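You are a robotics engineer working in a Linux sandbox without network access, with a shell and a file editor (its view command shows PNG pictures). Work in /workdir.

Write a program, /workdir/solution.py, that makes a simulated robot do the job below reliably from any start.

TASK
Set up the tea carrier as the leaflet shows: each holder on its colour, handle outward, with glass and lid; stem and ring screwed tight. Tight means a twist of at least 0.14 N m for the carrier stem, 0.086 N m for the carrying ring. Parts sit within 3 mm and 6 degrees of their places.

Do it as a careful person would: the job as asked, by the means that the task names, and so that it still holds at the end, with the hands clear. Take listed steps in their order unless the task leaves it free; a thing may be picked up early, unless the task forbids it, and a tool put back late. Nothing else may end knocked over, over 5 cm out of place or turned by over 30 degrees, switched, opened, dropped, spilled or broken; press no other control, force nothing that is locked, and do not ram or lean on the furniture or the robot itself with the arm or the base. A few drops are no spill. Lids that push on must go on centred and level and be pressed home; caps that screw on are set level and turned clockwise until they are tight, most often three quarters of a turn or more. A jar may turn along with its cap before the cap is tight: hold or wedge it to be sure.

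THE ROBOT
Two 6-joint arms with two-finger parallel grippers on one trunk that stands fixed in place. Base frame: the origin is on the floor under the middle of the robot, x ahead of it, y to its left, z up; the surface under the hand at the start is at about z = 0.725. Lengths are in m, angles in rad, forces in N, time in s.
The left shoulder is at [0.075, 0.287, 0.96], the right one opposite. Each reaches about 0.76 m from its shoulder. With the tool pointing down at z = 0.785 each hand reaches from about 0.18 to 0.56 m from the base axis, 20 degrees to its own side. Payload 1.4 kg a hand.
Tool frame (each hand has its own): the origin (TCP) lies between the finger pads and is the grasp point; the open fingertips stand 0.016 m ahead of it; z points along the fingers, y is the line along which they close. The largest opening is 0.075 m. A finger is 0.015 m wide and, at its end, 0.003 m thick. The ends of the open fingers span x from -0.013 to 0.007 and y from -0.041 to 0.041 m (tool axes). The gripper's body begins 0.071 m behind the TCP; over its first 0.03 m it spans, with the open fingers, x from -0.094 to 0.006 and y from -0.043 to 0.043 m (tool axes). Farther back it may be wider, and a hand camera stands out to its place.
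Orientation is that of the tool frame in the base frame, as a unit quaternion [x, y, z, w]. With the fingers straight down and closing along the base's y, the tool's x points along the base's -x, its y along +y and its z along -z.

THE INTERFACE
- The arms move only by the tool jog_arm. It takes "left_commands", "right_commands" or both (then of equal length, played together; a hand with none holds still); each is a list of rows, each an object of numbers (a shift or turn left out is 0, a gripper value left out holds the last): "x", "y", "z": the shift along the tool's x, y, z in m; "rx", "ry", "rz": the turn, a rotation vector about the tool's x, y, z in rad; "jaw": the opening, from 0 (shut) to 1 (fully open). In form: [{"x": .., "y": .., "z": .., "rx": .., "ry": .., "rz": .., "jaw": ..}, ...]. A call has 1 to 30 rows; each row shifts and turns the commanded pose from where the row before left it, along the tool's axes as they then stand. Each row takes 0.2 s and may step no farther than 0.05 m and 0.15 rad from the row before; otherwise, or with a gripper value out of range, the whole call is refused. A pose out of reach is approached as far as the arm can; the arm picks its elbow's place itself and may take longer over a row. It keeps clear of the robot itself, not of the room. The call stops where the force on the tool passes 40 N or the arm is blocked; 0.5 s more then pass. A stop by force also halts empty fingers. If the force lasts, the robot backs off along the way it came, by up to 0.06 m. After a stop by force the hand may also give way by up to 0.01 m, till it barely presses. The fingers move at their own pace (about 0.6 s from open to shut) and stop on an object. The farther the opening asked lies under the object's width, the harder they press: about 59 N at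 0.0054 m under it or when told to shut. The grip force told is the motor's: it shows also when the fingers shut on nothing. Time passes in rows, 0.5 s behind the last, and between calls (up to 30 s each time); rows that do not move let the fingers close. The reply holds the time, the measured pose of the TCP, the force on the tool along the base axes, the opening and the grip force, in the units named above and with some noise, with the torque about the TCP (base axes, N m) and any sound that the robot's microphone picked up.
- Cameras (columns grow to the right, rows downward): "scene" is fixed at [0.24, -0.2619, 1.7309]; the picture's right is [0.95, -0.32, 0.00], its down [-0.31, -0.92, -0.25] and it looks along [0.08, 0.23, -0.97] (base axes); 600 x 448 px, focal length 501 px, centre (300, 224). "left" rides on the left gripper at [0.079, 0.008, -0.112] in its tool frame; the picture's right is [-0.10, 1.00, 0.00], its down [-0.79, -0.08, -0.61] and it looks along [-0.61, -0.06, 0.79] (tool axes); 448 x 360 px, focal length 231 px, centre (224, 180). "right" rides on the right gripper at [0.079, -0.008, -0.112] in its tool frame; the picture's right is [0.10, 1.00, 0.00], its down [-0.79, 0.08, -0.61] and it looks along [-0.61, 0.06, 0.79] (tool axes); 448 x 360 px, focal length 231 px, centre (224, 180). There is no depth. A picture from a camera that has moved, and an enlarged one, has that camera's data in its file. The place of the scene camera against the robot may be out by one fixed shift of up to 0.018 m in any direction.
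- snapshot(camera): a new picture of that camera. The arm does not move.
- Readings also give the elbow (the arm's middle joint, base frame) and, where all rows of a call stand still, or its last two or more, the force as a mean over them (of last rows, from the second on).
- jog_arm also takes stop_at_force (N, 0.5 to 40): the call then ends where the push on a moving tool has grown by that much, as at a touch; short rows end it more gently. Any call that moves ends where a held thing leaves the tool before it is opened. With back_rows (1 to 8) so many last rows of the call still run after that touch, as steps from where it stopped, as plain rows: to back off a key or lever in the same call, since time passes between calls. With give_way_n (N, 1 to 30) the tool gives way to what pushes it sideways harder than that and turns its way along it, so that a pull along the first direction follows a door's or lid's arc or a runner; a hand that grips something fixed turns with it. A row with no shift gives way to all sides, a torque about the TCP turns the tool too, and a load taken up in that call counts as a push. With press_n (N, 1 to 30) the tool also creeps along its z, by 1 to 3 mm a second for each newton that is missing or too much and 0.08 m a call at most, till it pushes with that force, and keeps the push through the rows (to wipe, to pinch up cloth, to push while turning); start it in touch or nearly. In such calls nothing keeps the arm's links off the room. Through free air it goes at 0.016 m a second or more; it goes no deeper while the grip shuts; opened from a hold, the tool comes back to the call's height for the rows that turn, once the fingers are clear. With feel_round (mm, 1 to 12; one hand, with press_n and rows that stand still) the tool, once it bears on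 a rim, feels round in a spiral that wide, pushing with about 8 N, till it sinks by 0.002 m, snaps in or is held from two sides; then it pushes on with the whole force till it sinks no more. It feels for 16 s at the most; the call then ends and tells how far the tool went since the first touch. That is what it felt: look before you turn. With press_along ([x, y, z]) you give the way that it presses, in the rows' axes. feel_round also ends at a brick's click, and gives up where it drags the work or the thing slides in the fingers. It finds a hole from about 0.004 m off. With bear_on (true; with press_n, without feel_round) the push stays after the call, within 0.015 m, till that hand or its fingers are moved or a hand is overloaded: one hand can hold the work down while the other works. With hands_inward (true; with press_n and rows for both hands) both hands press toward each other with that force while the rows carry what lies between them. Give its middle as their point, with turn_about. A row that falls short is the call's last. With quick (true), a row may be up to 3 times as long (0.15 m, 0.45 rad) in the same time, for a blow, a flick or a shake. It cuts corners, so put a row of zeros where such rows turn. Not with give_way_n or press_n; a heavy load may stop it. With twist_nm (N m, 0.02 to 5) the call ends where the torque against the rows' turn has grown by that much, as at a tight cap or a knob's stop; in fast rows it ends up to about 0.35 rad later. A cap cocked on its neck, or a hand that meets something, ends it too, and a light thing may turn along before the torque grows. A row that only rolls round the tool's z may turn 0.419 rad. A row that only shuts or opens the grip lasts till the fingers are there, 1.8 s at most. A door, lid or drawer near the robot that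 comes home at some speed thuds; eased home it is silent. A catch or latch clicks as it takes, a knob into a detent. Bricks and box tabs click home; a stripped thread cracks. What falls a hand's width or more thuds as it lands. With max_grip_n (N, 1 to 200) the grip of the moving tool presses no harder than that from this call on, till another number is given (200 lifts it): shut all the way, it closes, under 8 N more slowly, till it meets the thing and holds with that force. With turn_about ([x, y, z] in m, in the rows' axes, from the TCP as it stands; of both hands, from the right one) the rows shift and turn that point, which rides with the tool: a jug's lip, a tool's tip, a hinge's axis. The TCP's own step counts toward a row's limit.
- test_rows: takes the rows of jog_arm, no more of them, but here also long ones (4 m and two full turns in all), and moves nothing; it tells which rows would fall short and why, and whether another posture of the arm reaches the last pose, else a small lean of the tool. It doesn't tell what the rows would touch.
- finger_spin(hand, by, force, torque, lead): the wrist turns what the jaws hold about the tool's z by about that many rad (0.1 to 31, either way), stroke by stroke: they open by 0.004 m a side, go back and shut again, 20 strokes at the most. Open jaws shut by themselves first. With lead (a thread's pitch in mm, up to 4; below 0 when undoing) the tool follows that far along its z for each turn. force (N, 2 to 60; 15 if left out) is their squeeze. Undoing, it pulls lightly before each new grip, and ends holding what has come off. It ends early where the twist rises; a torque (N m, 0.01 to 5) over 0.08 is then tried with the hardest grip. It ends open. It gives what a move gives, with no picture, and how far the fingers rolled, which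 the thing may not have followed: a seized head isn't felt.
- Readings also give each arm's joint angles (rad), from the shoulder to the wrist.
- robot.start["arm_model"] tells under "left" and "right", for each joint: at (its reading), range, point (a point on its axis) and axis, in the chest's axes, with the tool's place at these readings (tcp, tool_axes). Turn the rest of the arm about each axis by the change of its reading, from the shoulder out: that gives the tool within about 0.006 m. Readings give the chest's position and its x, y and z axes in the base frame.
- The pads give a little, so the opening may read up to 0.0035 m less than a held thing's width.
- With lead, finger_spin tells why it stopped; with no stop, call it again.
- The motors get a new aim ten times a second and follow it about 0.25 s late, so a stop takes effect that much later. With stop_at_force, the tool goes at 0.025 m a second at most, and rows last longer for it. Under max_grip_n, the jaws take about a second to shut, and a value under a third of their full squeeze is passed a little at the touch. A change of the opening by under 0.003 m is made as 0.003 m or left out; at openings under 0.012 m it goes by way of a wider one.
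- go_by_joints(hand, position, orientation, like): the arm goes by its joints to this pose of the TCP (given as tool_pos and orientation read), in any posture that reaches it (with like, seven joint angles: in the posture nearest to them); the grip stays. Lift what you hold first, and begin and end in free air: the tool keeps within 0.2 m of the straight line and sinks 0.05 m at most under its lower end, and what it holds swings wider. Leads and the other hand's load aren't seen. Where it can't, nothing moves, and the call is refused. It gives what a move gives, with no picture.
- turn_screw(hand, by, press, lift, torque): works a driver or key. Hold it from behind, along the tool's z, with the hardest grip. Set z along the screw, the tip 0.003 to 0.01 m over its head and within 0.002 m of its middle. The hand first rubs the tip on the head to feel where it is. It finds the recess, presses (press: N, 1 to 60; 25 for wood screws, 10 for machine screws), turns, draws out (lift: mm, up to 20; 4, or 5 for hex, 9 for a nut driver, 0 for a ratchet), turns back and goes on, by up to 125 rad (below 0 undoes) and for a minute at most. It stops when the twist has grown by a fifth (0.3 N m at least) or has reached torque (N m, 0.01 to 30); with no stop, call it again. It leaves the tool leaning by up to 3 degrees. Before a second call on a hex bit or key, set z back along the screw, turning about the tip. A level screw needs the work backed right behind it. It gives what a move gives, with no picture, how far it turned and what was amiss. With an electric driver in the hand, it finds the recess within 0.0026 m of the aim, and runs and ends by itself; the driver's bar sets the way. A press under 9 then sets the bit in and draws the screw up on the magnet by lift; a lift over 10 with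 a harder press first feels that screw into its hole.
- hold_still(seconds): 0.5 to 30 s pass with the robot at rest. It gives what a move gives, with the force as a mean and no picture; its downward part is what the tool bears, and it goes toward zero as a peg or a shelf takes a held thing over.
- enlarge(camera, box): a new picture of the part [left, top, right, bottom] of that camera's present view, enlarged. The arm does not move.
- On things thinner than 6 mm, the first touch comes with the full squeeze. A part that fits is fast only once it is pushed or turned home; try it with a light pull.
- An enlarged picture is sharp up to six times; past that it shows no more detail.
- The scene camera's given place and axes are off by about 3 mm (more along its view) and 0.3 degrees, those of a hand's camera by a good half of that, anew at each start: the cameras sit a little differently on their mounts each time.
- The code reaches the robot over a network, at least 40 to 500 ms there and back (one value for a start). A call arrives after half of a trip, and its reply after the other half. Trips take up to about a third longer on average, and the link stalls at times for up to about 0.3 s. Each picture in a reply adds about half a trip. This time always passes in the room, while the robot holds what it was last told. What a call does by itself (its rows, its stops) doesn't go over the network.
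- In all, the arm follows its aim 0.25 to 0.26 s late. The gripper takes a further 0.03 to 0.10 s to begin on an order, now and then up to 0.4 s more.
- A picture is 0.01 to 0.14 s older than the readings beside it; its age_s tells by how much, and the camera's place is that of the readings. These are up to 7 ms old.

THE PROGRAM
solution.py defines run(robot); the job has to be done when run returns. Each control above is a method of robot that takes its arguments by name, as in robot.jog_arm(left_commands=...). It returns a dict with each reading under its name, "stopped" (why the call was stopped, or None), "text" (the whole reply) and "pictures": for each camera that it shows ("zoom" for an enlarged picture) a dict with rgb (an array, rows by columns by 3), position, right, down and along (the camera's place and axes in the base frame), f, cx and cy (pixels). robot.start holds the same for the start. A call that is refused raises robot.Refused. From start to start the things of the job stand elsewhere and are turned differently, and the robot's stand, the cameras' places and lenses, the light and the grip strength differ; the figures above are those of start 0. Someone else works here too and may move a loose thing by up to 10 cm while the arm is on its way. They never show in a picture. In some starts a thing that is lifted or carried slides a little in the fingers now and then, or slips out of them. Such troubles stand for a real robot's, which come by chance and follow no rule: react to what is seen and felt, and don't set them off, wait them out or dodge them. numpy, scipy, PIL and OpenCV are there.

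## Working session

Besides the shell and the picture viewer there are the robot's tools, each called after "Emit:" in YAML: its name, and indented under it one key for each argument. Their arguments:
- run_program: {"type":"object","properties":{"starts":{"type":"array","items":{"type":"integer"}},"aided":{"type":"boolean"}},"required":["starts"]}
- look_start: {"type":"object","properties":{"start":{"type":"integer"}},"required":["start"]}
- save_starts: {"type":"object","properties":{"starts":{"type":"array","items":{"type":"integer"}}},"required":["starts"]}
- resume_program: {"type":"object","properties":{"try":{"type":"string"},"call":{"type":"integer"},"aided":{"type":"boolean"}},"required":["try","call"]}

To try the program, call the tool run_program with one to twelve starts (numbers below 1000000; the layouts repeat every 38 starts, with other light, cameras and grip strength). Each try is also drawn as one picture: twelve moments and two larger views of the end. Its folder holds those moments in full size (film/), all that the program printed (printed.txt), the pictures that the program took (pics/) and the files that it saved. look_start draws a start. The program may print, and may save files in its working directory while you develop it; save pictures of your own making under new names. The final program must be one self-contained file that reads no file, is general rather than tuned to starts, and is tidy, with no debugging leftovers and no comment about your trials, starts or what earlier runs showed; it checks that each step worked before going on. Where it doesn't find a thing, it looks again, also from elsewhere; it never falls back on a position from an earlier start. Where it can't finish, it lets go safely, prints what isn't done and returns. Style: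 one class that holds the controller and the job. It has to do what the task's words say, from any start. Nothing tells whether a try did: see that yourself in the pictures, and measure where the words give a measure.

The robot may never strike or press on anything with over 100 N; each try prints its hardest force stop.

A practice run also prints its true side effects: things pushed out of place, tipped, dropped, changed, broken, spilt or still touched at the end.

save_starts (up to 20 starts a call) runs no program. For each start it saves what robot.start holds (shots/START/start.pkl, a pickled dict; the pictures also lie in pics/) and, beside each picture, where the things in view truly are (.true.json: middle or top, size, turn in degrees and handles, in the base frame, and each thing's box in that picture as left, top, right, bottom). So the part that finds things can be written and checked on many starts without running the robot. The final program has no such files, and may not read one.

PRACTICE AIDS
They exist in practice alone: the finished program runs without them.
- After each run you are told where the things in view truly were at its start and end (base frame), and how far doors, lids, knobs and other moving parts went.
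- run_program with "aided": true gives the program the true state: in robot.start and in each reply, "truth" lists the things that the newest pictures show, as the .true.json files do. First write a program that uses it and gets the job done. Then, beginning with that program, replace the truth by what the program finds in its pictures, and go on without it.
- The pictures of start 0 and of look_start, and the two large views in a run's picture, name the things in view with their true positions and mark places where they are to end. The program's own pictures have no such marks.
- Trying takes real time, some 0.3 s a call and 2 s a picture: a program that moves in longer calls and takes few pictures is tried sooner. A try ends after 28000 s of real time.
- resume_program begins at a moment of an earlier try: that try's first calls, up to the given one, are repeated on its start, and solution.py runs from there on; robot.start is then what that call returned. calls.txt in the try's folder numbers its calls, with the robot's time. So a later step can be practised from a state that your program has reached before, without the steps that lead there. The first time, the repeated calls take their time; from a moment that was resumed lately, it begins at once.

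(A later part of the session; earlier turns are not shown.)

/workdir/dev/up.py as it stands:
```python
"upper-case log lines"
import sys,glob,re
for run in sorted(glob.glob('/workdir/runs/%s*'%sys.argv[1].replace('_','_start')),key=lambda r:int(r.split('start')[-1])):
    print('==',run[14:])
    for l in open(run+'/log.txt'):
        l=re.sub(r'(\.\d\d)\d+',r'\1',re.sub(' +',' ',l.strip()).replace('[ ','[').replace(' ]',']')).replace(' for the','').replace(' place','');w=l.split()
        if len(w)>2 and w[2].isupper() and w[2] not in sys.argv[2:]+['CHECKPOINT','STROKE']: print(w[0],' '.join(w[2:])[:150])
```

Emit:
run_program:
  starts: [12,19,8,15,4,16,17,18,0,1]

```text
start 12: the program ran to its end; ended at 696 s after 273 calls; force stops 0; side effects: none; picture: runs/027_start12/film.png
truly, at the start (base frame, m): tea carrier middle [0.289, 0.017, 0.734], turned -90.0 degrees; red glass holder middle [0.307, 0.183, 0.743], turned 40.0 degrees; small tea glass middle [0.2, -0.16, 0.764], turned -88.0 degrees; tea lid middle [0.497, 0.184, 0.738], turned -102.0 degrees; yellow glass holder middle [0.199, 0.288, 0.743], turned 66.0 degrees; small tea glass middle [0.285, -0.135, 0.764], turned -174.0 degrees; tea lid middle [0.461, 0.089, 0.738], turned -80.0 degrees; small tea glass middle [0.359, -0.146, 0.764], turned -95.0 degrees; tea lid middle [0.445, 0.008, 0.738], turned 90.0 degrees; blue glass holder middle [0.396, 0.179, 0.743], turned 69.0 degrees; small tea glass middle [0.198, -0.252, 0.764], turned 153.0 degrees; tea lid middle [0.481, -0.083, 0.738], turned 27.0 degrees; white glass holder middle [0.379, 0.276, 0.743], turned 93.0 degrees; small tea glass middle [0.288, -0.225, 0.764], turned -89.0 degrees; tea lid middle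 [0.438, -0.184, 0.738], turned -84.0 degrees; carrier sugar bowl middle [0.638, 0.268, 0.74], turned -135.0 degrees
truly, at the end (base frame, m): tea carrier middle [0.289, 0.017, 0.734], turned -90.0 degrees; red glass holder middle [0.214, 0.016, 0.747], turned -179.0 degrees; small tea glass middle [0.2, -0.16, 0.764], turned -88.0 degrees; tea lid middle [0.497, 0.184, 0.738], turned -102.0 degrees; yellow glass holder middle [0.267, -0.054, 0.747], turned -107.0 degrees; small tea glass middle [0.285, -0.135, 0.764], turned -174.0 degrees; tea lid middle [0.461, 0.089, 0.738], turned -80.0 degrees; green glass holder middle [0.35, -0.027, 0.747], turned -35.0 degrees; small tea glass middle [0.359, -0.146, 0.764], turned -95.0 degrees; tea lid middle [0.445, 0.008, 0.738], turned 90.0 degrees; blue glass holder middle [0.348, 0.061, 0.747], turned 38.0 degrees; small tea glass middle [0.198, -0.252, 0.764], turned 153.0 degrees; tea lid middle [0.481, -0.083, 0.738], turned 27.0 degrees; white glass holder middle [0.265, 0.087, 0.747], turned 109.0 degrees; small tea glass middle [0.288, -0.225, 0.764], turned -89.0 degrees; tea lid middle [0.438, -0.184, 0.738], turned -84.0 degrees
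real 751 cpu 124 calls 273

start 19: the program ran to its end; ended at 167 s after 86 calls; force stops 0; side effects: none; picture: runs/027_start19/film.png
truly, at the start (base frame, m): tea carrier middle [0.469, -0.002, 0.734], turned -96.0 degrees; red glass holder middle [0.437, 0.178, 0.743], turned 98.0 degrees; small tea glass middle [0.346, -0.196, 0.764], turned -8.0 degrees; tea lid middle [0.791, 0.256, 0.738], turned 100.0 degrees; yellow glass holder middle [0.351, 0.268, 0.743], turned 8.0 degrees; small tea glass middle [0.429, -0.193, 0.764], turned -90.0 degrees; tea lid middle [0.654, 0.115, 0.738], turned -56.0 degrees; green glass holder middle [0.347, 0.157, 0.743], turned -2.0 degrees; small tea glass middle [0.526, -0.163, 0.764], turned -78.0 degrees; tea lid middle [0.672, 0.027, 0.738], turned -105.0 degrees; blue glass holder middle [0.547, 0.174, 0.743], turned -3.0 degrees; small tea glass middle [0.362, -0.304, 0.764], turned -36.0 degrees; tea lid middle [0.644, -0.077, 0.738], turned -92.0 degrees; white glass holder middle [0.45, 0.286, 0.743], turned -146.0 degrees; small tea glass middle [0.467, -0.289, 0.764], turned -125.0 degrees; tea lid middle [0.669, -0.276, 0.738], turned -87.0 degrees
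truly, at the end (base frame, m): tea carrier middle [0.469, -0.002, 0.734], turned -96.0 degrees; red glass holder middle [0.437, 0.178, 0.743], turned 98.0 degrees; small tea glass middle [0.346, -0.196, 0.764], turned -8.0 degrees; tea lid middle [0.791, 0.256, 0.738], turned 100.0 degrees; yellow glass holder middle [0.351, 0.268, 0.743], turned 8.0 degrees; small tea glass middle [0.429, -0.193, 0.764], turned -90.0 degrees; tea lid middle [0.654, 0.115, 0.738], turned -56.0 degrees; green glass holder middle [0.347, 0.157, 0.743], turned -2.0 degrees; small tea glass middle [0.526, -0.163, 0.764], turned -78.0 degrees; tea lid middle [0.672, 0.027, 0.738], turned -105.0 degrees; blue glass holder middle [0.547, 0.174, 0.743], turned -3.0 degrees; small tea glass middle [0.362, -0.304, 0.764], turned -36.0 degrees; tea lid middle [0.644, -0.077, 0.738], turned -92.0 degrees; white glass holder middle [0.45, 0.286, 0.743], turned -146.0 degrees; small tea glass middle [0.467, -0.289, 0.764], turned -125.0 degrees; tea lid middle [0.669, -0.276, 0.738], turned -87.0 degrees

    ~~~~~~~^^^^^^^
  File "/workdir/dev/inj.py", line 5, in guarded
    if f(): return
       ~^^
  File "/workdir/dev/inj.py", line 24, in f
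    ms=J.moves(part,True);m=min(ms,key=lambda m:m.cost)
                            ~~~^^^^^^^^^^^^^^^^^^^^^^^^
ValueError: min() iterable argument is empty

real 210 cpu 36 calls 86

start 8: the program ran to its end; ended at 393 s after 160 calls; force stops 0; side effects: none; picture: runs/027_start8/film.png
truly, at the start (base frame, m): tea carrier middle [0.35, -0.095, 0.734], turned -90.0 degrees; red glass holder middle [0.357, 0.078, 0.743], turned 35.0 degrees; small tea glass middle [0.275, -0.242, 0.764], turned -11.0 degrees; tea lid middle [0.53, 0.075, 0.738], turned -90.0 degrees; yellow glass holder middle [0.259, 0.182, 0.743], turned 180.0 degrees; small tea glass middle [0.374, -0.253, 0.764], turned -79.0 degrees; tea lid middle [0.545, -0.011, 0.738], turned 109.0 degrees; green glass holder middle [0.258, 0.071, 0.743], turned 26.0 degrees; small tea glass middle [0.628, -0.362, 0.764], turned -21.0 degrees; tea lid middle [0.561, -0.102, 0.738], turned -91.0 degrees; blue glass holder middle [0.445, 0.08, 0.743], turned 53.0 degrees; small tea glass middle [0.235, -0.35, 0.764], turned -178.0 degrees; tea lid middle [0.51, -0.177, 0.738], turned -93.0 degrees; white glass holder middle [0.354, 0.17, 0.743], turned 59.0 degrees; small tea glass middle [0.362, -0.384, 0.764], turned 23.0 degrees; tea lid middle [0.485, -0.27, 0.738], turned -132.0 degrees
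truly, at the end (base frame, m): tea carrier middle [0.35, -0.095, 0.734], turned -90.0 degrees; red glass holder middle [0.357, 0.078, 0.743], turned 35.0 degrees; tea lid middle [0.53, 0.075, 0.738], turned -90.0 degrees; yellow glass holder middle [0.259, 0.182, 0.743], turned 180.0 degrees; small tea glass middle [0.374, -0.253, 0.764], turned -79.0 degrees; tea lid middle [0.545, -0.011, 0.738], turned 109.0 degrees; green glass holder middle [0.258, 0.071, 0.743], turned 26.0 degrees; small tea glass middle [0.628, -0.362, 0.764], turned -21.0 degrees; blue glass holder middle [0.445, 0.08, 0.743], turned 53.0 degrees; small tea glass middle [0.235, -0.35, 0.764], turned -178.0 degrees; tea lid middle [0.51, -0.177, 0.738], turned -93.0 degrees; white glass holder middle [0.354, 0.17, 0.743], turned 59.0 degrees; small tea glass middle [0.362, -0.384, 0.764], turned 23.0 degrees; tea lid middle [0.485, -0.27, 0.738], turned -132.0 degrees; carrier sugar bowl middle [0.441, 0.172, 0.74], turned -96.0 degrees; copper bowl cover middle [0.561, 0.158, 0.735], turned 105.0 degrees
real 397 cpu 55 calls 160

start 15: the program ran to its end; ended at 536 s after 261 calls; force stops 0; side effects: none; picture: runs/027_start15/film.png
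truly, at the start (base frame, m): tea carrier middle [0.372, -0.093, 0.734], turned -89.0 degrees; red glass holder middle [0.364, 0.077, 0.743], turned 50.0 degrees; small tea glass middle [0.274, -0.293, 0.764], turned -144.0 degrees; tea lid middle [0.546, -0.016, 0.738], turned -23.0 degrees; yellow glass holder middle [0.222, 0.179, 0.743], turned -119.0 degrees; small tea glass middle [0.36, -0.251, 0.764], turned -104.0 degrees; tea lid middle [0.668, 0.163, 0.738], turned 98.0 degrees; green glass holder middle [0.255, 0.076, 0.743], turned 50.0 degrees; small tea glass middle [0.453, -0.247, 0.764], turned 88.0 degrees; tea lid middle [0.532, -0.113, 0.738], turned -83.0 degrees; blue glass holder middle [0.472, 0.086, 0.743], turned 171.0 degrees; small tea glass middle [0.23, -0.376, 0.764], turned 83.0 degrees; tea lid middle [0.543, -0.193, 0.738], turned -97.0 degrees; white glass holder middle [0.329, 0.189, 0.743], turned -60.0 degrees; small tea glass middle [0.315, -0.387, 0.764], turned 17.0 degrees; tea lid middle [0.551, -0.303, 0.738], turned -73.0 degrees
truly, at the end (base frame, m): tea carrier middle [0.372, -0.093, 0.734], turned -89.0 degrees; red glass holder middle [0.297, -0.095, 0.747], turned -179.0 degrees; small tea glass middle [0.274, -0.293, 0.764], turned -144.0 degrees; tea lid middle [0.546, -0.016, 0.738], turned -23.0 degrees; yellow glass holder middle [0.35, -0.165, 0.747], turned -107.0 degrees; small tea glass middle [0.36, -0.251, 0.764], turned -104.0 degrees; tea lid middle [0.668, 0.163, 0.738], turned 98.0 degrees; green glass holder middle [0.433, -0.135, 0.747], turned -35.0 degrees; small tea glass middle [0.453, -0.247, 0.764], turned 88.0 degrees; tea lid middle [0.532, -0.113, 0.738], turned -83.0 degrees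; blue glass holder middle [0.431, -0.048, 0.747], turned 37.0 degrees; small tea glass middle [0.23, -0.376, 0.764], turned 83.0 degrees; tea lid middle [0.543, -0.193, 0.738], turned -97.0 degrees; white glass holder middle [0.348, -0.022, 0.747], turned 110.0 degrees; small tea glass middle [0.315, -0.387, 0.764], turned 17.0 degrees; tea lid middle [0.551, -0.303, 0.738], turned -73.0 degrees
Mishap: the left arm was stopped: stopped in row 6 (left hand): the held thing left the tool; the commanded pose is now the measured one
Mishap: the left arm was stopped: stopped in row 7 (left hand): the held thing left the tool; the commanded pose is now the measured one
real 593 cpu 80 calls 261

start 4: the program ran to its end; ended at 2269 s after 632 calls; force stops 0; side effects: tr holder yellow on the floor; picture: runs/027_start4/film.png
truly, at the start (base frame, m): tea carrier middle [0.401, -0.102, 0.734], turned -93.0 degrees; red glass holder middle [0.392, 0.062, 0.743], turned 35.0 degrees; small tea glass middle [0.334, -0.28, 0.764], turned -90.0 degrees; tea lid middle [0.589, 0.074, 0.738], turned -93.0 degrees; yellow glass holder middle [0.309, 0.151, 0.743], turned -15.0 degrees; small tea glass middle [0.414, -0.272, 0.764], turned -74.0 degrees; tea lid middle [0.596, -0.008, 0.738], turned 140.0 degrees; green glass holder middle [0.287, 0.061, 0.743], turned 108.0 degrees; small tea glass middle [0.507, -0.299, 0.764], turned -84.0 degrees; tea lid middle [0.563, -0.099, 0.738], turned 85.0 degrees; blue glass holder middle [0.495, 0.08, 0.743], turned 53.0 degrees; small tea glass middle [0.297, -0.394, 0.764], turned -19.0 degrees; tea lid middle [0.599, -0.187, 0.738], turned -123.0 degrees; white glass holder middle [0.404, 0.17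, 0.743], turned 59.0 degrees; small tea glass middle [0.396, -0.373, 0.764], turned -108.0 degrees; tea lid middle [0.608, -0.296, 0.738], turned -5.0 degrees
truly, at the end (base frame, m): tea carrier middle [0.401, -0.102, 0.734], turned -93.0 degrees; red glass holder middle [0.326, -0.098, 0.747], turned 177.0 degrees; small tea glass middle [0.334, -0.28, 0.764], turned -90.0 degrees; tea lid middle [0.589, 0.074, 0.738], turned -93.0 degrees; yellow glass holder middle [0.263, 0.582, 0.019], turned 104.0 degrees; small tea glass middle [0.414, -0.272, 0.764], turned -74.0 degrees; tea lid middle [0.596, -0.008, 0.738], turned 140.0 degrees; green glass holder middle [0.459, -0.149, 0.747], turned -39.0 degrees; small tea glass middle [0.507, -0.299, 0.764], turned -84.0 degrees; tea lid middle [0.563, -0.099, 0.738], turned 85.0 degrees; blue glass holder middle [0.464, -0.062, 0.747], turned 32.0 degrees; small tea glass middle [0.297, -0.394, 0.764], turned -19.0 degrees; tea lid middle [0.599, -0.187, 0.738], turned -123.0 degrees; white glass holder middle [0.383, -0.03, 0.747], turned 105.0 degrees; small tea glass middle [0.396, -0.373, 0.764], turned -108.0 degrees; tea lid middle [0.608, -0.296, 0.738], turned -5.0 degrees
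Mishap: the right arm was stopped: stopped in row 5 (right hand): the held thing left the tool; the commanded pose is now the measured one
Mishap: the holder for the red place is not where it was
Mishap: the right arm was stopped: stopped in row 5 (right hand): the held thing left the tool; the commanded pose is now the measured one
Mishap: the holder for the yellow place is not where it was
Mishap: the holder for the yellow place is not where it was
Mishap: the holder for the yellow place is not where it was
Mishap: the holder for the yellow place is not where it was
Mishap: no hand can bring the holder for the yellow place to its place
Mishap: no hand can bring the holder for the yellow place to its place
Mishap: no hand can bring the holder for the yellow place to its place
Mishap: no hand can bring the holder for the yellow place to its place
Mishap: the holder for the yellow place is not where it was
Mishap: no hand can bring the holder for the yellow place to its place
Mishap: no hand can bring the holder for the yellow place to its place
Mishap: the holder for the yellow place is not where it was
Mishap: the holder for the yellow place is not where it was
Mishap: no hand can bring the holder for the yellow place to its place
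Mishap: the holder for the yellow place is not where it was
Mishap: the holder for the yellow place is not where it was
Mishap: the holder for the yellow place is not where it was
Mishap: no hand can bring the holder for the yellow place to its place
Mishap: no hand can bring the holder for the yellow place to its place
ne 31, in test
    if s in(12,15,4): J.complete(K('holder'))
                      ~~~~~~~~~~^^^^^^^^^^^^^
  File "/workdir/tea.py", line 1560, in complete
    raise LookupError("the step with the %s could not be finished" % parts[0].kind)
LookupError: the step with the holder could not be finished

real 2933 cpu 1157 calls 632

start 16: the program ran to its end; ended at 2040 s after 565 calls; force stops 0; side effects: none; picture: runs/027_start16/film.png
truly, at the start (base frame, m): tea carrier middle [0.35, -0.045, 0.734], turned -90.0 degrees; red glass holder middle [0.357, 0.128, 0.743], turned 35.0 degrees; small tea glass middle [0.227, -0.221, 0.764], turned 2.0 degrees; tea lid middle [0.537, 0.134, 0.738], turned -87.0 degrees; yellow glass holder middle [0.266, 0.219, 0.743], turned 41.0 degrees; small tea glass middle [0.339, -0.214, 0.764], turned -162.0 degrees; tea lid middle [0.514, 0.038, 0.738], turned -104.0 degrees; green glass holder middle [0.259, 0.128, 0.743], turned 33.0 degrees; small tea glass middle [0.424, -0.228, 0.764], turned -78.0 degrees; tea lid middle [0.552, -0.04, 0.738], turned -96.0 degrees; blue glass holder middle [0.445, 0.13, 0.743], turned 53.0 degrees; small tea glass middle [0.248, -0.301, 0.764], turned 108.0 degrees; tea lid middle [0.56, -0.133, 0.738], turned -81.0 degrees; white glass holder middle [0.354, 0.22, 0.743], turned 59.0 degrees; small tea glass middle [0.349, -0.354, 0.764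], turned 43.0 degrees; tea lid middle [0.558, -0.212, 0.738], turned -102.0 degrees
truly, at the end (base frame, m): tea carrier middle [0.35, -0.045, 0.734], turned -90.0 degrees; red glass holder middle [0.357, 0.128, 0.743], turned 35.0 degrees; small tea glass middle [0.315, -0.262, 0.764], turned -8.0 degrees; tea lid middle [0.537, 0.134, 0.738], turned -87.0 degrees; yellow glass holder middle [0.266, 0.219, 0.743], turned 41.0 degrees; small tea glass middle [0.257, -0.189, 0.747], turned -140.0 degrees; tea lid middle [0.514, 0.038, 0.738], turned -104.0 degrees; green glass holder middle [0.259, 0.128, 0.743], turned 33.0 degrees; small tea glass middle [0.424, -0.228, 0.764], turned -78.0 degrees; tea lid middle [0.552, -0.04, 0.738], turned -96.0 degrees; blue glass holder middle [0.445, 0.13, 0.743], turned 53.0 degrees; small tea glass middle [0.248, -0.301, 0.764], turned 108.0 degrees; tea lid middle [0.56, -0.133, 0.738], turned -81.0 degrees; white glass holder middle [0.354, 0.22, 0.743], turned 59.0 degrees; small tea glass middle [0.349, -0.354, 0.764], turned 43.0 degrees; tea lid middle [0.558, -0.212, 0.738], turned -102.0 degrees
if f(): return
       ~^^
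  File "/workdir/dev/inj.py", line 9, in f
    if not part.found: J.find(part)
                       ~~~~~~^^^^^^
  File "/workdir/tea.py", line 1141, in find
    raise LookupError("the %s was not found" % part.name)
LookupError: the glass for the blue place was not found

real 2613 cpu 993 calls 565

start 17: the program ran to its end; ended at 1217 s after 336 calls; force stops 0; side effects: tr bowl is still touched; picture: runs/027_start17/film.png
truly, at the start (base frame, m): tea carrier middle [0.419, -0.05, 0.734], turned -90.0 degrees; red glass holder middle [0.384, 0.125, 0.743], turned 126.0 degrees; small tea glass middle [0.274, -0.233, 0.764], turned -24.0 degrees; tea lid middle [0.586, 0.122, 0.738], turned -81.0 degrees; yellow glass holder middle [0.282, 0.221, 0.743], turned -55.0 degrees; small tea glass middle [0.373, -0.219, 0.764], turned -113.0 degrees; tea lid middle [0.596, 0.034, 0.738], turned -96.0 degrees; green glass holder middle [0.291, 0.112, 0.743], turned 79.0 degrees; small tea glass middle [0.496, -0.218, 0.764], turned 104.0 degrees; tea lid middle [0.594, -0.04, 0.738], turned -92.0 degrees; blue glass holder middle [0.493, 0.104, 0.743], turned 86.0 degrees; small tea glass middle [0.27, -0.33, 0.764], turned -106.0 degrees; tea lid middle [0.587, -0.119, 0.738], turned -171.0 degrees; white glass holder middle [0.393, 0.225, 0.743], turned -8.0 degrees; small tea glass middle [0.35, -0.324, 0.764], turned 155.0 degrees; tea lid middle [0.555, -0.318, 0.738], turned -76.0 degrees
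truly, at the end (base frame, m): tea carrier middle [0.419, -0.05, 0.734], turned -90.0 degrees; red glass holder middle [0.474, -0.072, 0.755], turned 63.0 degrees; small tea glass middle [0.274, -0.233, 0.764], turned -24.0 degrees; tea lid middle [0.586, 0.122, 0.738], turned -81.0 degrees; yellow glass holder middle [0.282, 0.221, 0.743], turned -55.0 degrees; small tea glass middle [0.373, -0.219, 0.764], turned -113.0 degrees; tea lid middle [0.596, 0.034, 0.738], turned -96.0 degrees; green glass holder middle [0.291, 0.112, 0.743], turned 79.0 degrees; small tea glass middle [0.496, -0.218, 0.764], turned 104.0 degrees; tea lid middle [0.594, -0.04, 0.738], turned -92.0 degrees; blue glass holder middle [0.488, 0.105, 0.743], turned 91.0 degrees; small tea glass middle [0.27, -0.33, 0.764], turned -106.0 degrees; tea lid middle [0.587, -0.119, 0.738], turned -171.0 degrees; white glass holder middle [0.39, 0.226, 0.743], turned -6.0 degrees; small tea glass middle [0.35, -0.324, 0.764], turned 155.0 degrees; tea lid middle [0.555, -0.318, 0.738], turned -76.0 degrees
ill
    arm=take(J,part);g=GRIPS[part.kind];spots=J.free_spots(part) if where is None else where[None]
  File "/workdir/dev/inj.py", line 12, in take
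    guarded(J,f);return [a for a in J.arms if a.held][0]
                        ~~~~~~~~~~~~~~~~~~~~~~~~~~~~~^^^
IndexError: list index out of range

real 1695 cpu 650 calls 336

start 18: the program ran to its end; ended at 361 s after 167 calls; force stops 0; side effects: none; picture: runs/027_start18/film.png
truly, at the start (base frame, m): tea carrier middle [0.393, -0.142, 0.734], turned -92.0 degrees; red glass holder middle [0.407, 0.028, 0.743], turned 35.0 degrees; small tea glass middle [0.314, -0.325, 0.764], turned 65.0 degrees; tea lid middle [0.597, 0.014, 0.738], turned -85.0 degrees; yellow glass holder middle [0.301, 0.117, 0.743], turned 34.0 degrees; small tea glass middle [0.399, -0.446, 0.764], turned -11.0 degrees; tea lid middle [0.58, -0.06, 0.738], turned -90.0 degrees; green glass holder middle [0.316, 0.029, 0.743], turned 47.0 degrees; small tea glass middle [0.582, -0.327, 0.764], turned 14.0 degrees; tea lid middle [0.571, -0.148, 0.738], turned -84.0 degrees; blue glass holder middle [0.495, 0.03, 0.743], turned 53.0 degrees; small tea glass middle [0.31, -0.425, 0.764], turned -38.0 degrees; tea lid middle [0.594, -0.241, 0.738], turned -176.0 degrees; white glass holder middle [0.404, 0.12, 0.743], turned 59.0 degrees; small tea glass middle [0.464, -0.345, 0.764], turned 165.0 degrees; tea lid middle [0.671, -0.406, 0.738], turned 164.0 degrees
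truly, at the end (base frame, m): tea carrier middle [0.393, -0.142, 0.734], turned -92.0 degrees; red glass holder middle [0.407, 0.028, 0.743], turned 35.0 degrees; small tea glass middle [0.314, -0.325, 0.764], turned 65.0 degrees; tea lid middle [0.597, 0.014, 0.738], turned -85.0 degrees; yellow glass holder middle [0.301, 0.117, 0.743], turned 34.0 degrees; small tea glass middle [0.399, -0.446, 0.764], turned -11.0 degrees; tea lid middle [0.498, -0.253, 0.739], turned -109.0 degrees; green glass holder middle [0.316, 0.029, 0.743], turned 47.0 degrees; small tea glass middle [0.582, -0.327, 0.764], turned 14.0 degrees; tea lid middle [0.532, -0.045, 0.739], turned -73.0 degrees; blue glass holder middle [0.495, 0.03, 0.743], turned 53.0 degrees; small tea glass middle [0.31, -0.425, 0.764], turned -38.0 degrees; tea lid middle [0.594, -0.241, 0.738], turned -176.0 degrees; white glass holder middle [0.404, 0.12, 0.743], turned 59.0 degrees; small tea glass middle [0.464, -0.345, 0.764], turned 165.0 degrees; tea lid middle [0.671, -0.406, 0.738], turned 164.0 degrees
real 470 cpu 102 calls 167

start 0: the program ran to its end; ended at 1353 s after 368 calls; force stops 0; side effects: tr stem is still touched; picture: runs/027_start0/film.png
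truly, at the start (base frame, m): tea carrier middle [0.353, -0.038, 0.734], turned -88.0 degrees; red glass holder middle [0.353, 0.121, 0.743], turned 10.0 degrees; small tea glass middle [0.27, -0.189, 0.764], turned 178.0 degrees; tea lid middle [0.532, 0.116, 0.738], turned -100.0 degrees; yellow glass holder middle [0.262, 0.233, 0.743], turned -62.0 degrees; small tea glass middle [0.37, -0.218, 0.764], turned -23.0 degrees; tea lid middle [0.55, 0.029, 0.738], turned -92.0 degrees; green glass holder middle [0.26, 0.137, 0.743], turned 39.0 degrees; small tea glass middle [0.555, -0.125, 0.764], turned -89.0 degrees; tea lid middle [0.559, -0.054, 0.738], turned -92.0 degrees; blue glass holder middle [0.447, 0.129, 0.743], turned 57.0 degrees; small tea glass middle [0.273, -0.349, 0.764], turned 144.0 degrees; tea lid middle [0.554, -0.231, 0.738], turned 62.0 degrees; white glass holder middle [0.354, 0.214, 0.743], turned 60.0 degrees; small tea glass middle [0.35, -0.295, 0.764], turned -90.0 degrees; tea lid middle [0.254, -0.263, 0.738], turned 2.0 degrees
truly, at the end (base frame, m): tea carrier middle [0.353, -0.038, 0.734], turned -88.0 degrees; red glass holder middle [0.353, 0.121, 0.743], turned 10.0 degrees; small tea glass middle [0.22, -0.147, 0.748], turned -128.0 degrees; tea lid middle [0.532, 0.116, 0.738], turned -100.0 degrees; yellow glass holder middle [0.262, 0.233, 0.743], turned -62.0 degrees; small tea glass middle [0.37, -0.218, 0.764], turned -23.0 degrees; tea lid middle [0.55, 0.029, 0.738], turned -92.0 degrees; green glass holder middle [0.26, 0.137, 0.743], turned 39.0 degrees; small tea glass middle [0.492, -0.09, 0.748], turned -147.0 degrees; tea lid middle [0.575, -0.048, 0.739], turned -105.0 degrees; blue glass holder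 middle [0.447, 0.129, 0.743], turned 57.0 degrees; small tea glass middle [0.293, -0.329, 0.768], turned 138.0 degrees; tea lid middle [0.554, -0.231, 0.738], turned 62.0 degrees; white glass holder middle [0.354, 0.214, 0.743], turned 60.0 degrees; small tea glass middle [0.35, -0.295, 0.764], turned -90.0 degrees; tea lid middle [0.253, -0.257, 0.739], turned 2.0 degrees
                                                   ~~~~~~~~~~^^^^^^^^^^
  File "/workdir/tea.py", line 1548, in complete
    self.find(part)
    ~~~~~~~~~^^^^^^
  File "/workdir/tea.py", line 1141, in find
    raise LookupError("the %s was not found" % part.name)
LookupError: the stem was not found

real 2419 cpu 875 calls 368

start 1: the program ran to its end; ended at 213 s after 109 calls; force stops 0; side effects: none; picture: runs/027_start1/film.png
truly, at the start (base frame, m): tea carrier middle [0.465, -0.007, 0.734], turned -89.0 degrees; red glass holder middle [0.457, 0.178, 0.743], turned 35.0 degrees; small tea glass middle [0.346, -0.164, 0.764], turned -55.0 degrees; tea lid middle [0.653, 0.181, 0.738], turned -84.0 degrees; yellow glass holder middle [0.358, 0.282, 0.743], turned 105.0 degrees; small tea glass middle [0.449, -0.185, 0.764], turned 80.0 degrees; tea lid middle [0.631, 0.082, 0.738], turned 19.0 degrees; green glass holder middle [0.356, 0.153, 0.743], turned 39.0 degrees; small tea glass middle [0.528, -0.163, 0.764], turned -104.0 degrees; tea lid middle [0.63, 0.005, 0.738], turned -90.0 degrees; blue glass holder middle [0.548, 0.177, 0.743], turned 56.0 degrees; small tea glass middle [0.342, -0.3, 0.764], turned 25.0 degrees; tea lid middle [0.656, -0.079, 0.738], turned 142.0 degrees; white glass holder middle [0.454, 0.27, 0.743], turned 59.0 degrees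; small tea glass middle [0.46, -0.279, 0.764], turned -82.0 degrees; tea lid middle [0.679, -0.184, 0.738], turned -15.0 degrees
truly, at the end (base frame, m): tea carrier middle [0.465, -0.007, 0.734], turned -89.0 degrees; red glass holder middle [0.457, 0.178, 0.743], turned 35.0 degrees; small tea glass middle [0.346, -0.164, 0.764], turned -55.0 degrees; tea lid middle [0.653, 0.181, 0.738], turned -84.0 degrees; yellow glass holder middle [0.358, 0.282, 0.743], turned 105.0 degrees; small tea glass middle [0.449, -0.185, 0.764], turned 80.0 degrees; tea lid middle [0.631, 0.082, 0.738], turned 19.0 degrees; green glass holder middle [0.356, 0.153, 0.743], turned 39.0 degrees; small tea glass middle [0.528, -0.163, 0.764], turned -104.0 degrees; tea lid middle [0.63, 0.005, 0.738], turned -90.0 degrees; blue glass holder middle [0.548, 0.177, 0.743], turned 56.0 degrees; small tea glass middle [0.342, -0.3, 0.764], turned 25.0 degrees; tea lid middle [0.656, -0.079, 0.738], turned 142.0 degrees; white glass holder middle [0.454, 0.27, 0.743], turned 59.0 degrees; small tea glass middle [0.46, -0.279, 0.764], turned -82.0 degrees; tea lid middle [0.679, -0.184, 0.738], turned -15.0 degrees

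    ~~~~~~~^^^^^^^
  File "/workdir/dev/inj.py", line 5, in guarded
    if f(): return
       ~^^
  File "/workdir/dev/inj.py", line 24, in f
    ms=J.moves(part,True);m=min(ms,key=lambda m:m.cost)
                            ~~~^^^^^^^^^^^^^^^^^^^^^^^^
ValueError: min() iterable argument is empty

real 219 cpu 38 calls 109
```

```bash
cd /workdir/dev; python up.py 027_4 JUDGED | head -42; python up.py 027_12 JUDGED;  python up.py 027_15 JUDGED; python up.py 027_8; python up.py 027_18
```

```text
== 027_start4
88 PLAN holder white left 2.54 True 4.99
112 PLAN holder green right 2.70 True 0.0
141 PLAN holder yellow right 2.76 True 15.00
157 MISHAP the right arm was stopped: stopped in row 5 (right hand): the held thing left the tool; the commanded pose is now the measured one
171 SOUGHT holder yellow True 0.89 [279.1 189.2 725.] [0. 0. -6.]
171 PLAN holder blue right 2.94 True 25.00
197 PLAN holder red left 3.05 True 0.0
201 MISHAP the holder red is not where it was
213 SOUGHT holder red True 0.89 [446. 63. 725.] [0. 0. 24.]
213 PLAN holder red left 3.21 True 0.0
236 PLAN holder yellow right 3.45 True 25.00
255 MISHAP the right arm was stopped: stopped in row 5 (right hand): the held thing left the tool; the commanded pose is now the measured one
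270 FALLEN holder yellow [264.3 168.8 808.3] [-127.1 -3.2 118.2] 0.46 0.0
270 SOUGHT holder yellow False 0.0 [307.7 161.8 820.6] [-1.3 0.1 -13.2]
278 FALLEN holder yellow [187.6 148.3 758.8] [19.4 78.2 21.8] 0.42 0.0
278 SOUGHT holder yellow False 0.0 [307.7 161.8 820.6] [-1.3 0.1 -13.2]
278 ROUTE 21 0.01 0.01
281 ROUTE 37 0.01 0.01
285 ROUTE 24 0.01 0.01
288 FALLEN holder yellow [199.4 195.7 760.7] [0.9 85.9 2.3] 0.43 0.0
288 SOUGHT holder yellow False 0.0 [307.7 161.8 820.6] [-1.3 0.1 -13.2]
297 FALLEN holder yellow [411.7 -0.2 747.1] [51.1 109.6 -119.1] 0.25 0.0
297 SOUGHT holder yellow False 0.0 [307.7 161.8 820.6] [-1.3 0.1 -13.2]
306 FALLEN holder yellow [435.7 289.4 758.3] [-64.7 71.8 73.2] 0.37 0.0
306 SOUGHT holder yellow False 0.0 [307.7 161.8 820.6] [-1.3 0.1 -13.2]
315 FALLEN holder yellow [182.4 -25. 758.9] [21.2 68.4 23.9] 0.34 0.0
315 SOUGHT holder yellow False 0.0 [307.7 161.8 820.6] [-1.3 0.1 -13.2]
324 FALLEN holder yellow [370.2 -169.4 729.4] [-0.1 -0.1 -160.4] 0.25 0.0
324 SOUGHT holder yellow False 0.0 [307.7 161.8 820.6] [-1.3 0.1 -13.2]
333 FALLEN holder yellow [572.9 89.8 746.3] [54.6 88.9 -62.] 0.44 0.0
333 SOUGHT holder yellow False 0.0 [307.7 161.8 820.6] [-1.3 0.1 -13.2]
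341 FALLEN holder yellow [239.4 408.1 810.6] [0.2 92. -0.2] 0.28 0.0
341 SOUGHT holder yellow False 0.0 [307.7 161.8 820.6] [-1.3 0.1 -13.2]
349 FALLEN holder yellow [657.2 298. 782.7] [-73.3 53.7 33.4] 0.52 0.0
349 SOUGHT holder yellow True 0.0 [657.2 298. 782.7] [-73.3 53.7 33.4]
349 PLAN holder yellow left 42.84 DRAG 35.00
352 MISHAP the holder yellow is not where it was
362 FALLEN holder yellow [757.8 188.9 766.9] [-0.3 30.2 -3.] 0.44 0.0
362 SOUGHT holder yellow False 0.0 [649.2 288.8 778.9] [-77.7 61.4 29.]
370 FALLEN holder yellow [639. 299.6 787.2] [-87.2 36.2 20.2] 0.49 0.0
370 SOUGHT holder yellow True 0.0 [639. 299.6 787.2] [-87.2 36.2 20.2]
== 027_start12
88 PLAN holder white left 2.47 True 4.99
113 PLAN holder blue left 2.54 True 0.0
136 PLAN holder red left 3.15 True 9.99
161 PLAN holder green left 7.55 False 19.99
178 PLAN holder green left 2.38 True 0.11
202 PLAN holder yellow left 12.77 DRAG 15.00
212 ROUTE 32 0.02 0.01
218 ROUTE 51 0.01 0.01
221 SOUGHT holder yellow True 0.79 [214.4 245.2 725.] [0. 0. 60.]
221 PLAN holder yellow left 7.25 False 19.99
222 ROUTE 23 0.01 0.01
239 PLAN holder yellow left 2.42 True 0.10
== 027_start15
87 PLAN holder green right 2.42 True 0.0
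112 PLAN holder red left 3.00 True 0.0
123 MISHAP the left arm was stopped: stopped in row 6 (left hand): the held thing left the tool; the commanded pose is now the measured one
134 SOUGHT holder red True 0.9 [351.4 78.1 725.] [0. 0. 54.]
134 PLAN holder red left 2.95 True 0.0
143 MISHAP the left arm was stopped: stopped in row 7 (left hand): the held thing left the tool; the commanded pose is now the measured one
155 SOUGHT holder red True 0.85 [346.4 42. 725.] [0. 0. 30.]
155 PLAN holder white left 3.03 True 4.99
180 PLAN holder blue left 3.08 True 15.00
200 PLAN holder red left 4.39 True 9.99
229 PLAN holder yellow left 5.14 True 14.99
== 027_start8
88 PLAN ring right 45.82 DRAG 35.00
101 ROUTE 38 0.02 0.01
106 ROUTE 42 0.02 0.01
108 SOUGHT glass white True 0.71 [260.9 -247.5 725.] [0. 0. 0.]
108 SOUGHT ring True 0.7 [218.9 -218.2 738.5] [20.7 -130.7 -104.7]
108 PLAN ring right 43.85 DRAG 15.00
117 ROUTE 33 0.02 0.01
120 ROUTE 33 0.01 0.01
122 ROUTE 38 0.01 0.01
124 SOUGHT ring True 0.66 [219.2 -175.2 738.5] [20.7 -130.7 -104.7]
124 PLAN ring right 17.28 DRAG 15.00
133 ROUTE 49 0.02 0.01
138 ROUTE 31 0.02 0.01
141 SOUGHT ring True 0.65 [224.2 -213.8 738.5] [7.2 137.4 110.1]
141 PLAN ring right 20.20 False 9.99
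158 UPRIGHT ring True [363.7 -351.5 738.5] [50.1 110.4 88.6]
== 027_start18
97 SPILL lid blue 1.05 [296.8 -171.5 795.2] [0. 0.1 7.2]
109 FALLEN lid blue [298.5 -173.4 737.3] [-2.1 1.9 -4.] 0.78 0.0
109 SOUGHT lid blue True 0.0 [298.5 -173.4 737.3] [-2.1 1.9 -4.]
109 FALLEN ring [303.1 -161.5 743.8] [30.4 119.4 85.] 0.38 0.0
109 SOUGHT ring False 0.0 [400. 0. 725.] [0. 0. 0.]
109 PLAN lid blue right 4.01 False 2.82
126 UPRIGHT lid blue True [493.2 -260.6 725.] [-0.1 -0. -30.]
136 SPILL lid green -2.07 [565. -85. 809.6] [3.4 -9.4 0.3]
147 SOUGHT lid green True 0.9 [583.3 -81.3 725.] [0. 0. 0.]
147 FALLEN ring [689.1 -14.7 749.8] [81.1 -11.1 -3.7] 0.4 0.0
147 SOUGHT ring False 0.0 [400. 0. 725.] [0. 0. 0.]
147 PLAN lid green right 5.01 False 25.00
165 UPRIGHT lid green True [529.3 -50.2 725.] [0. -0. 10.]
```

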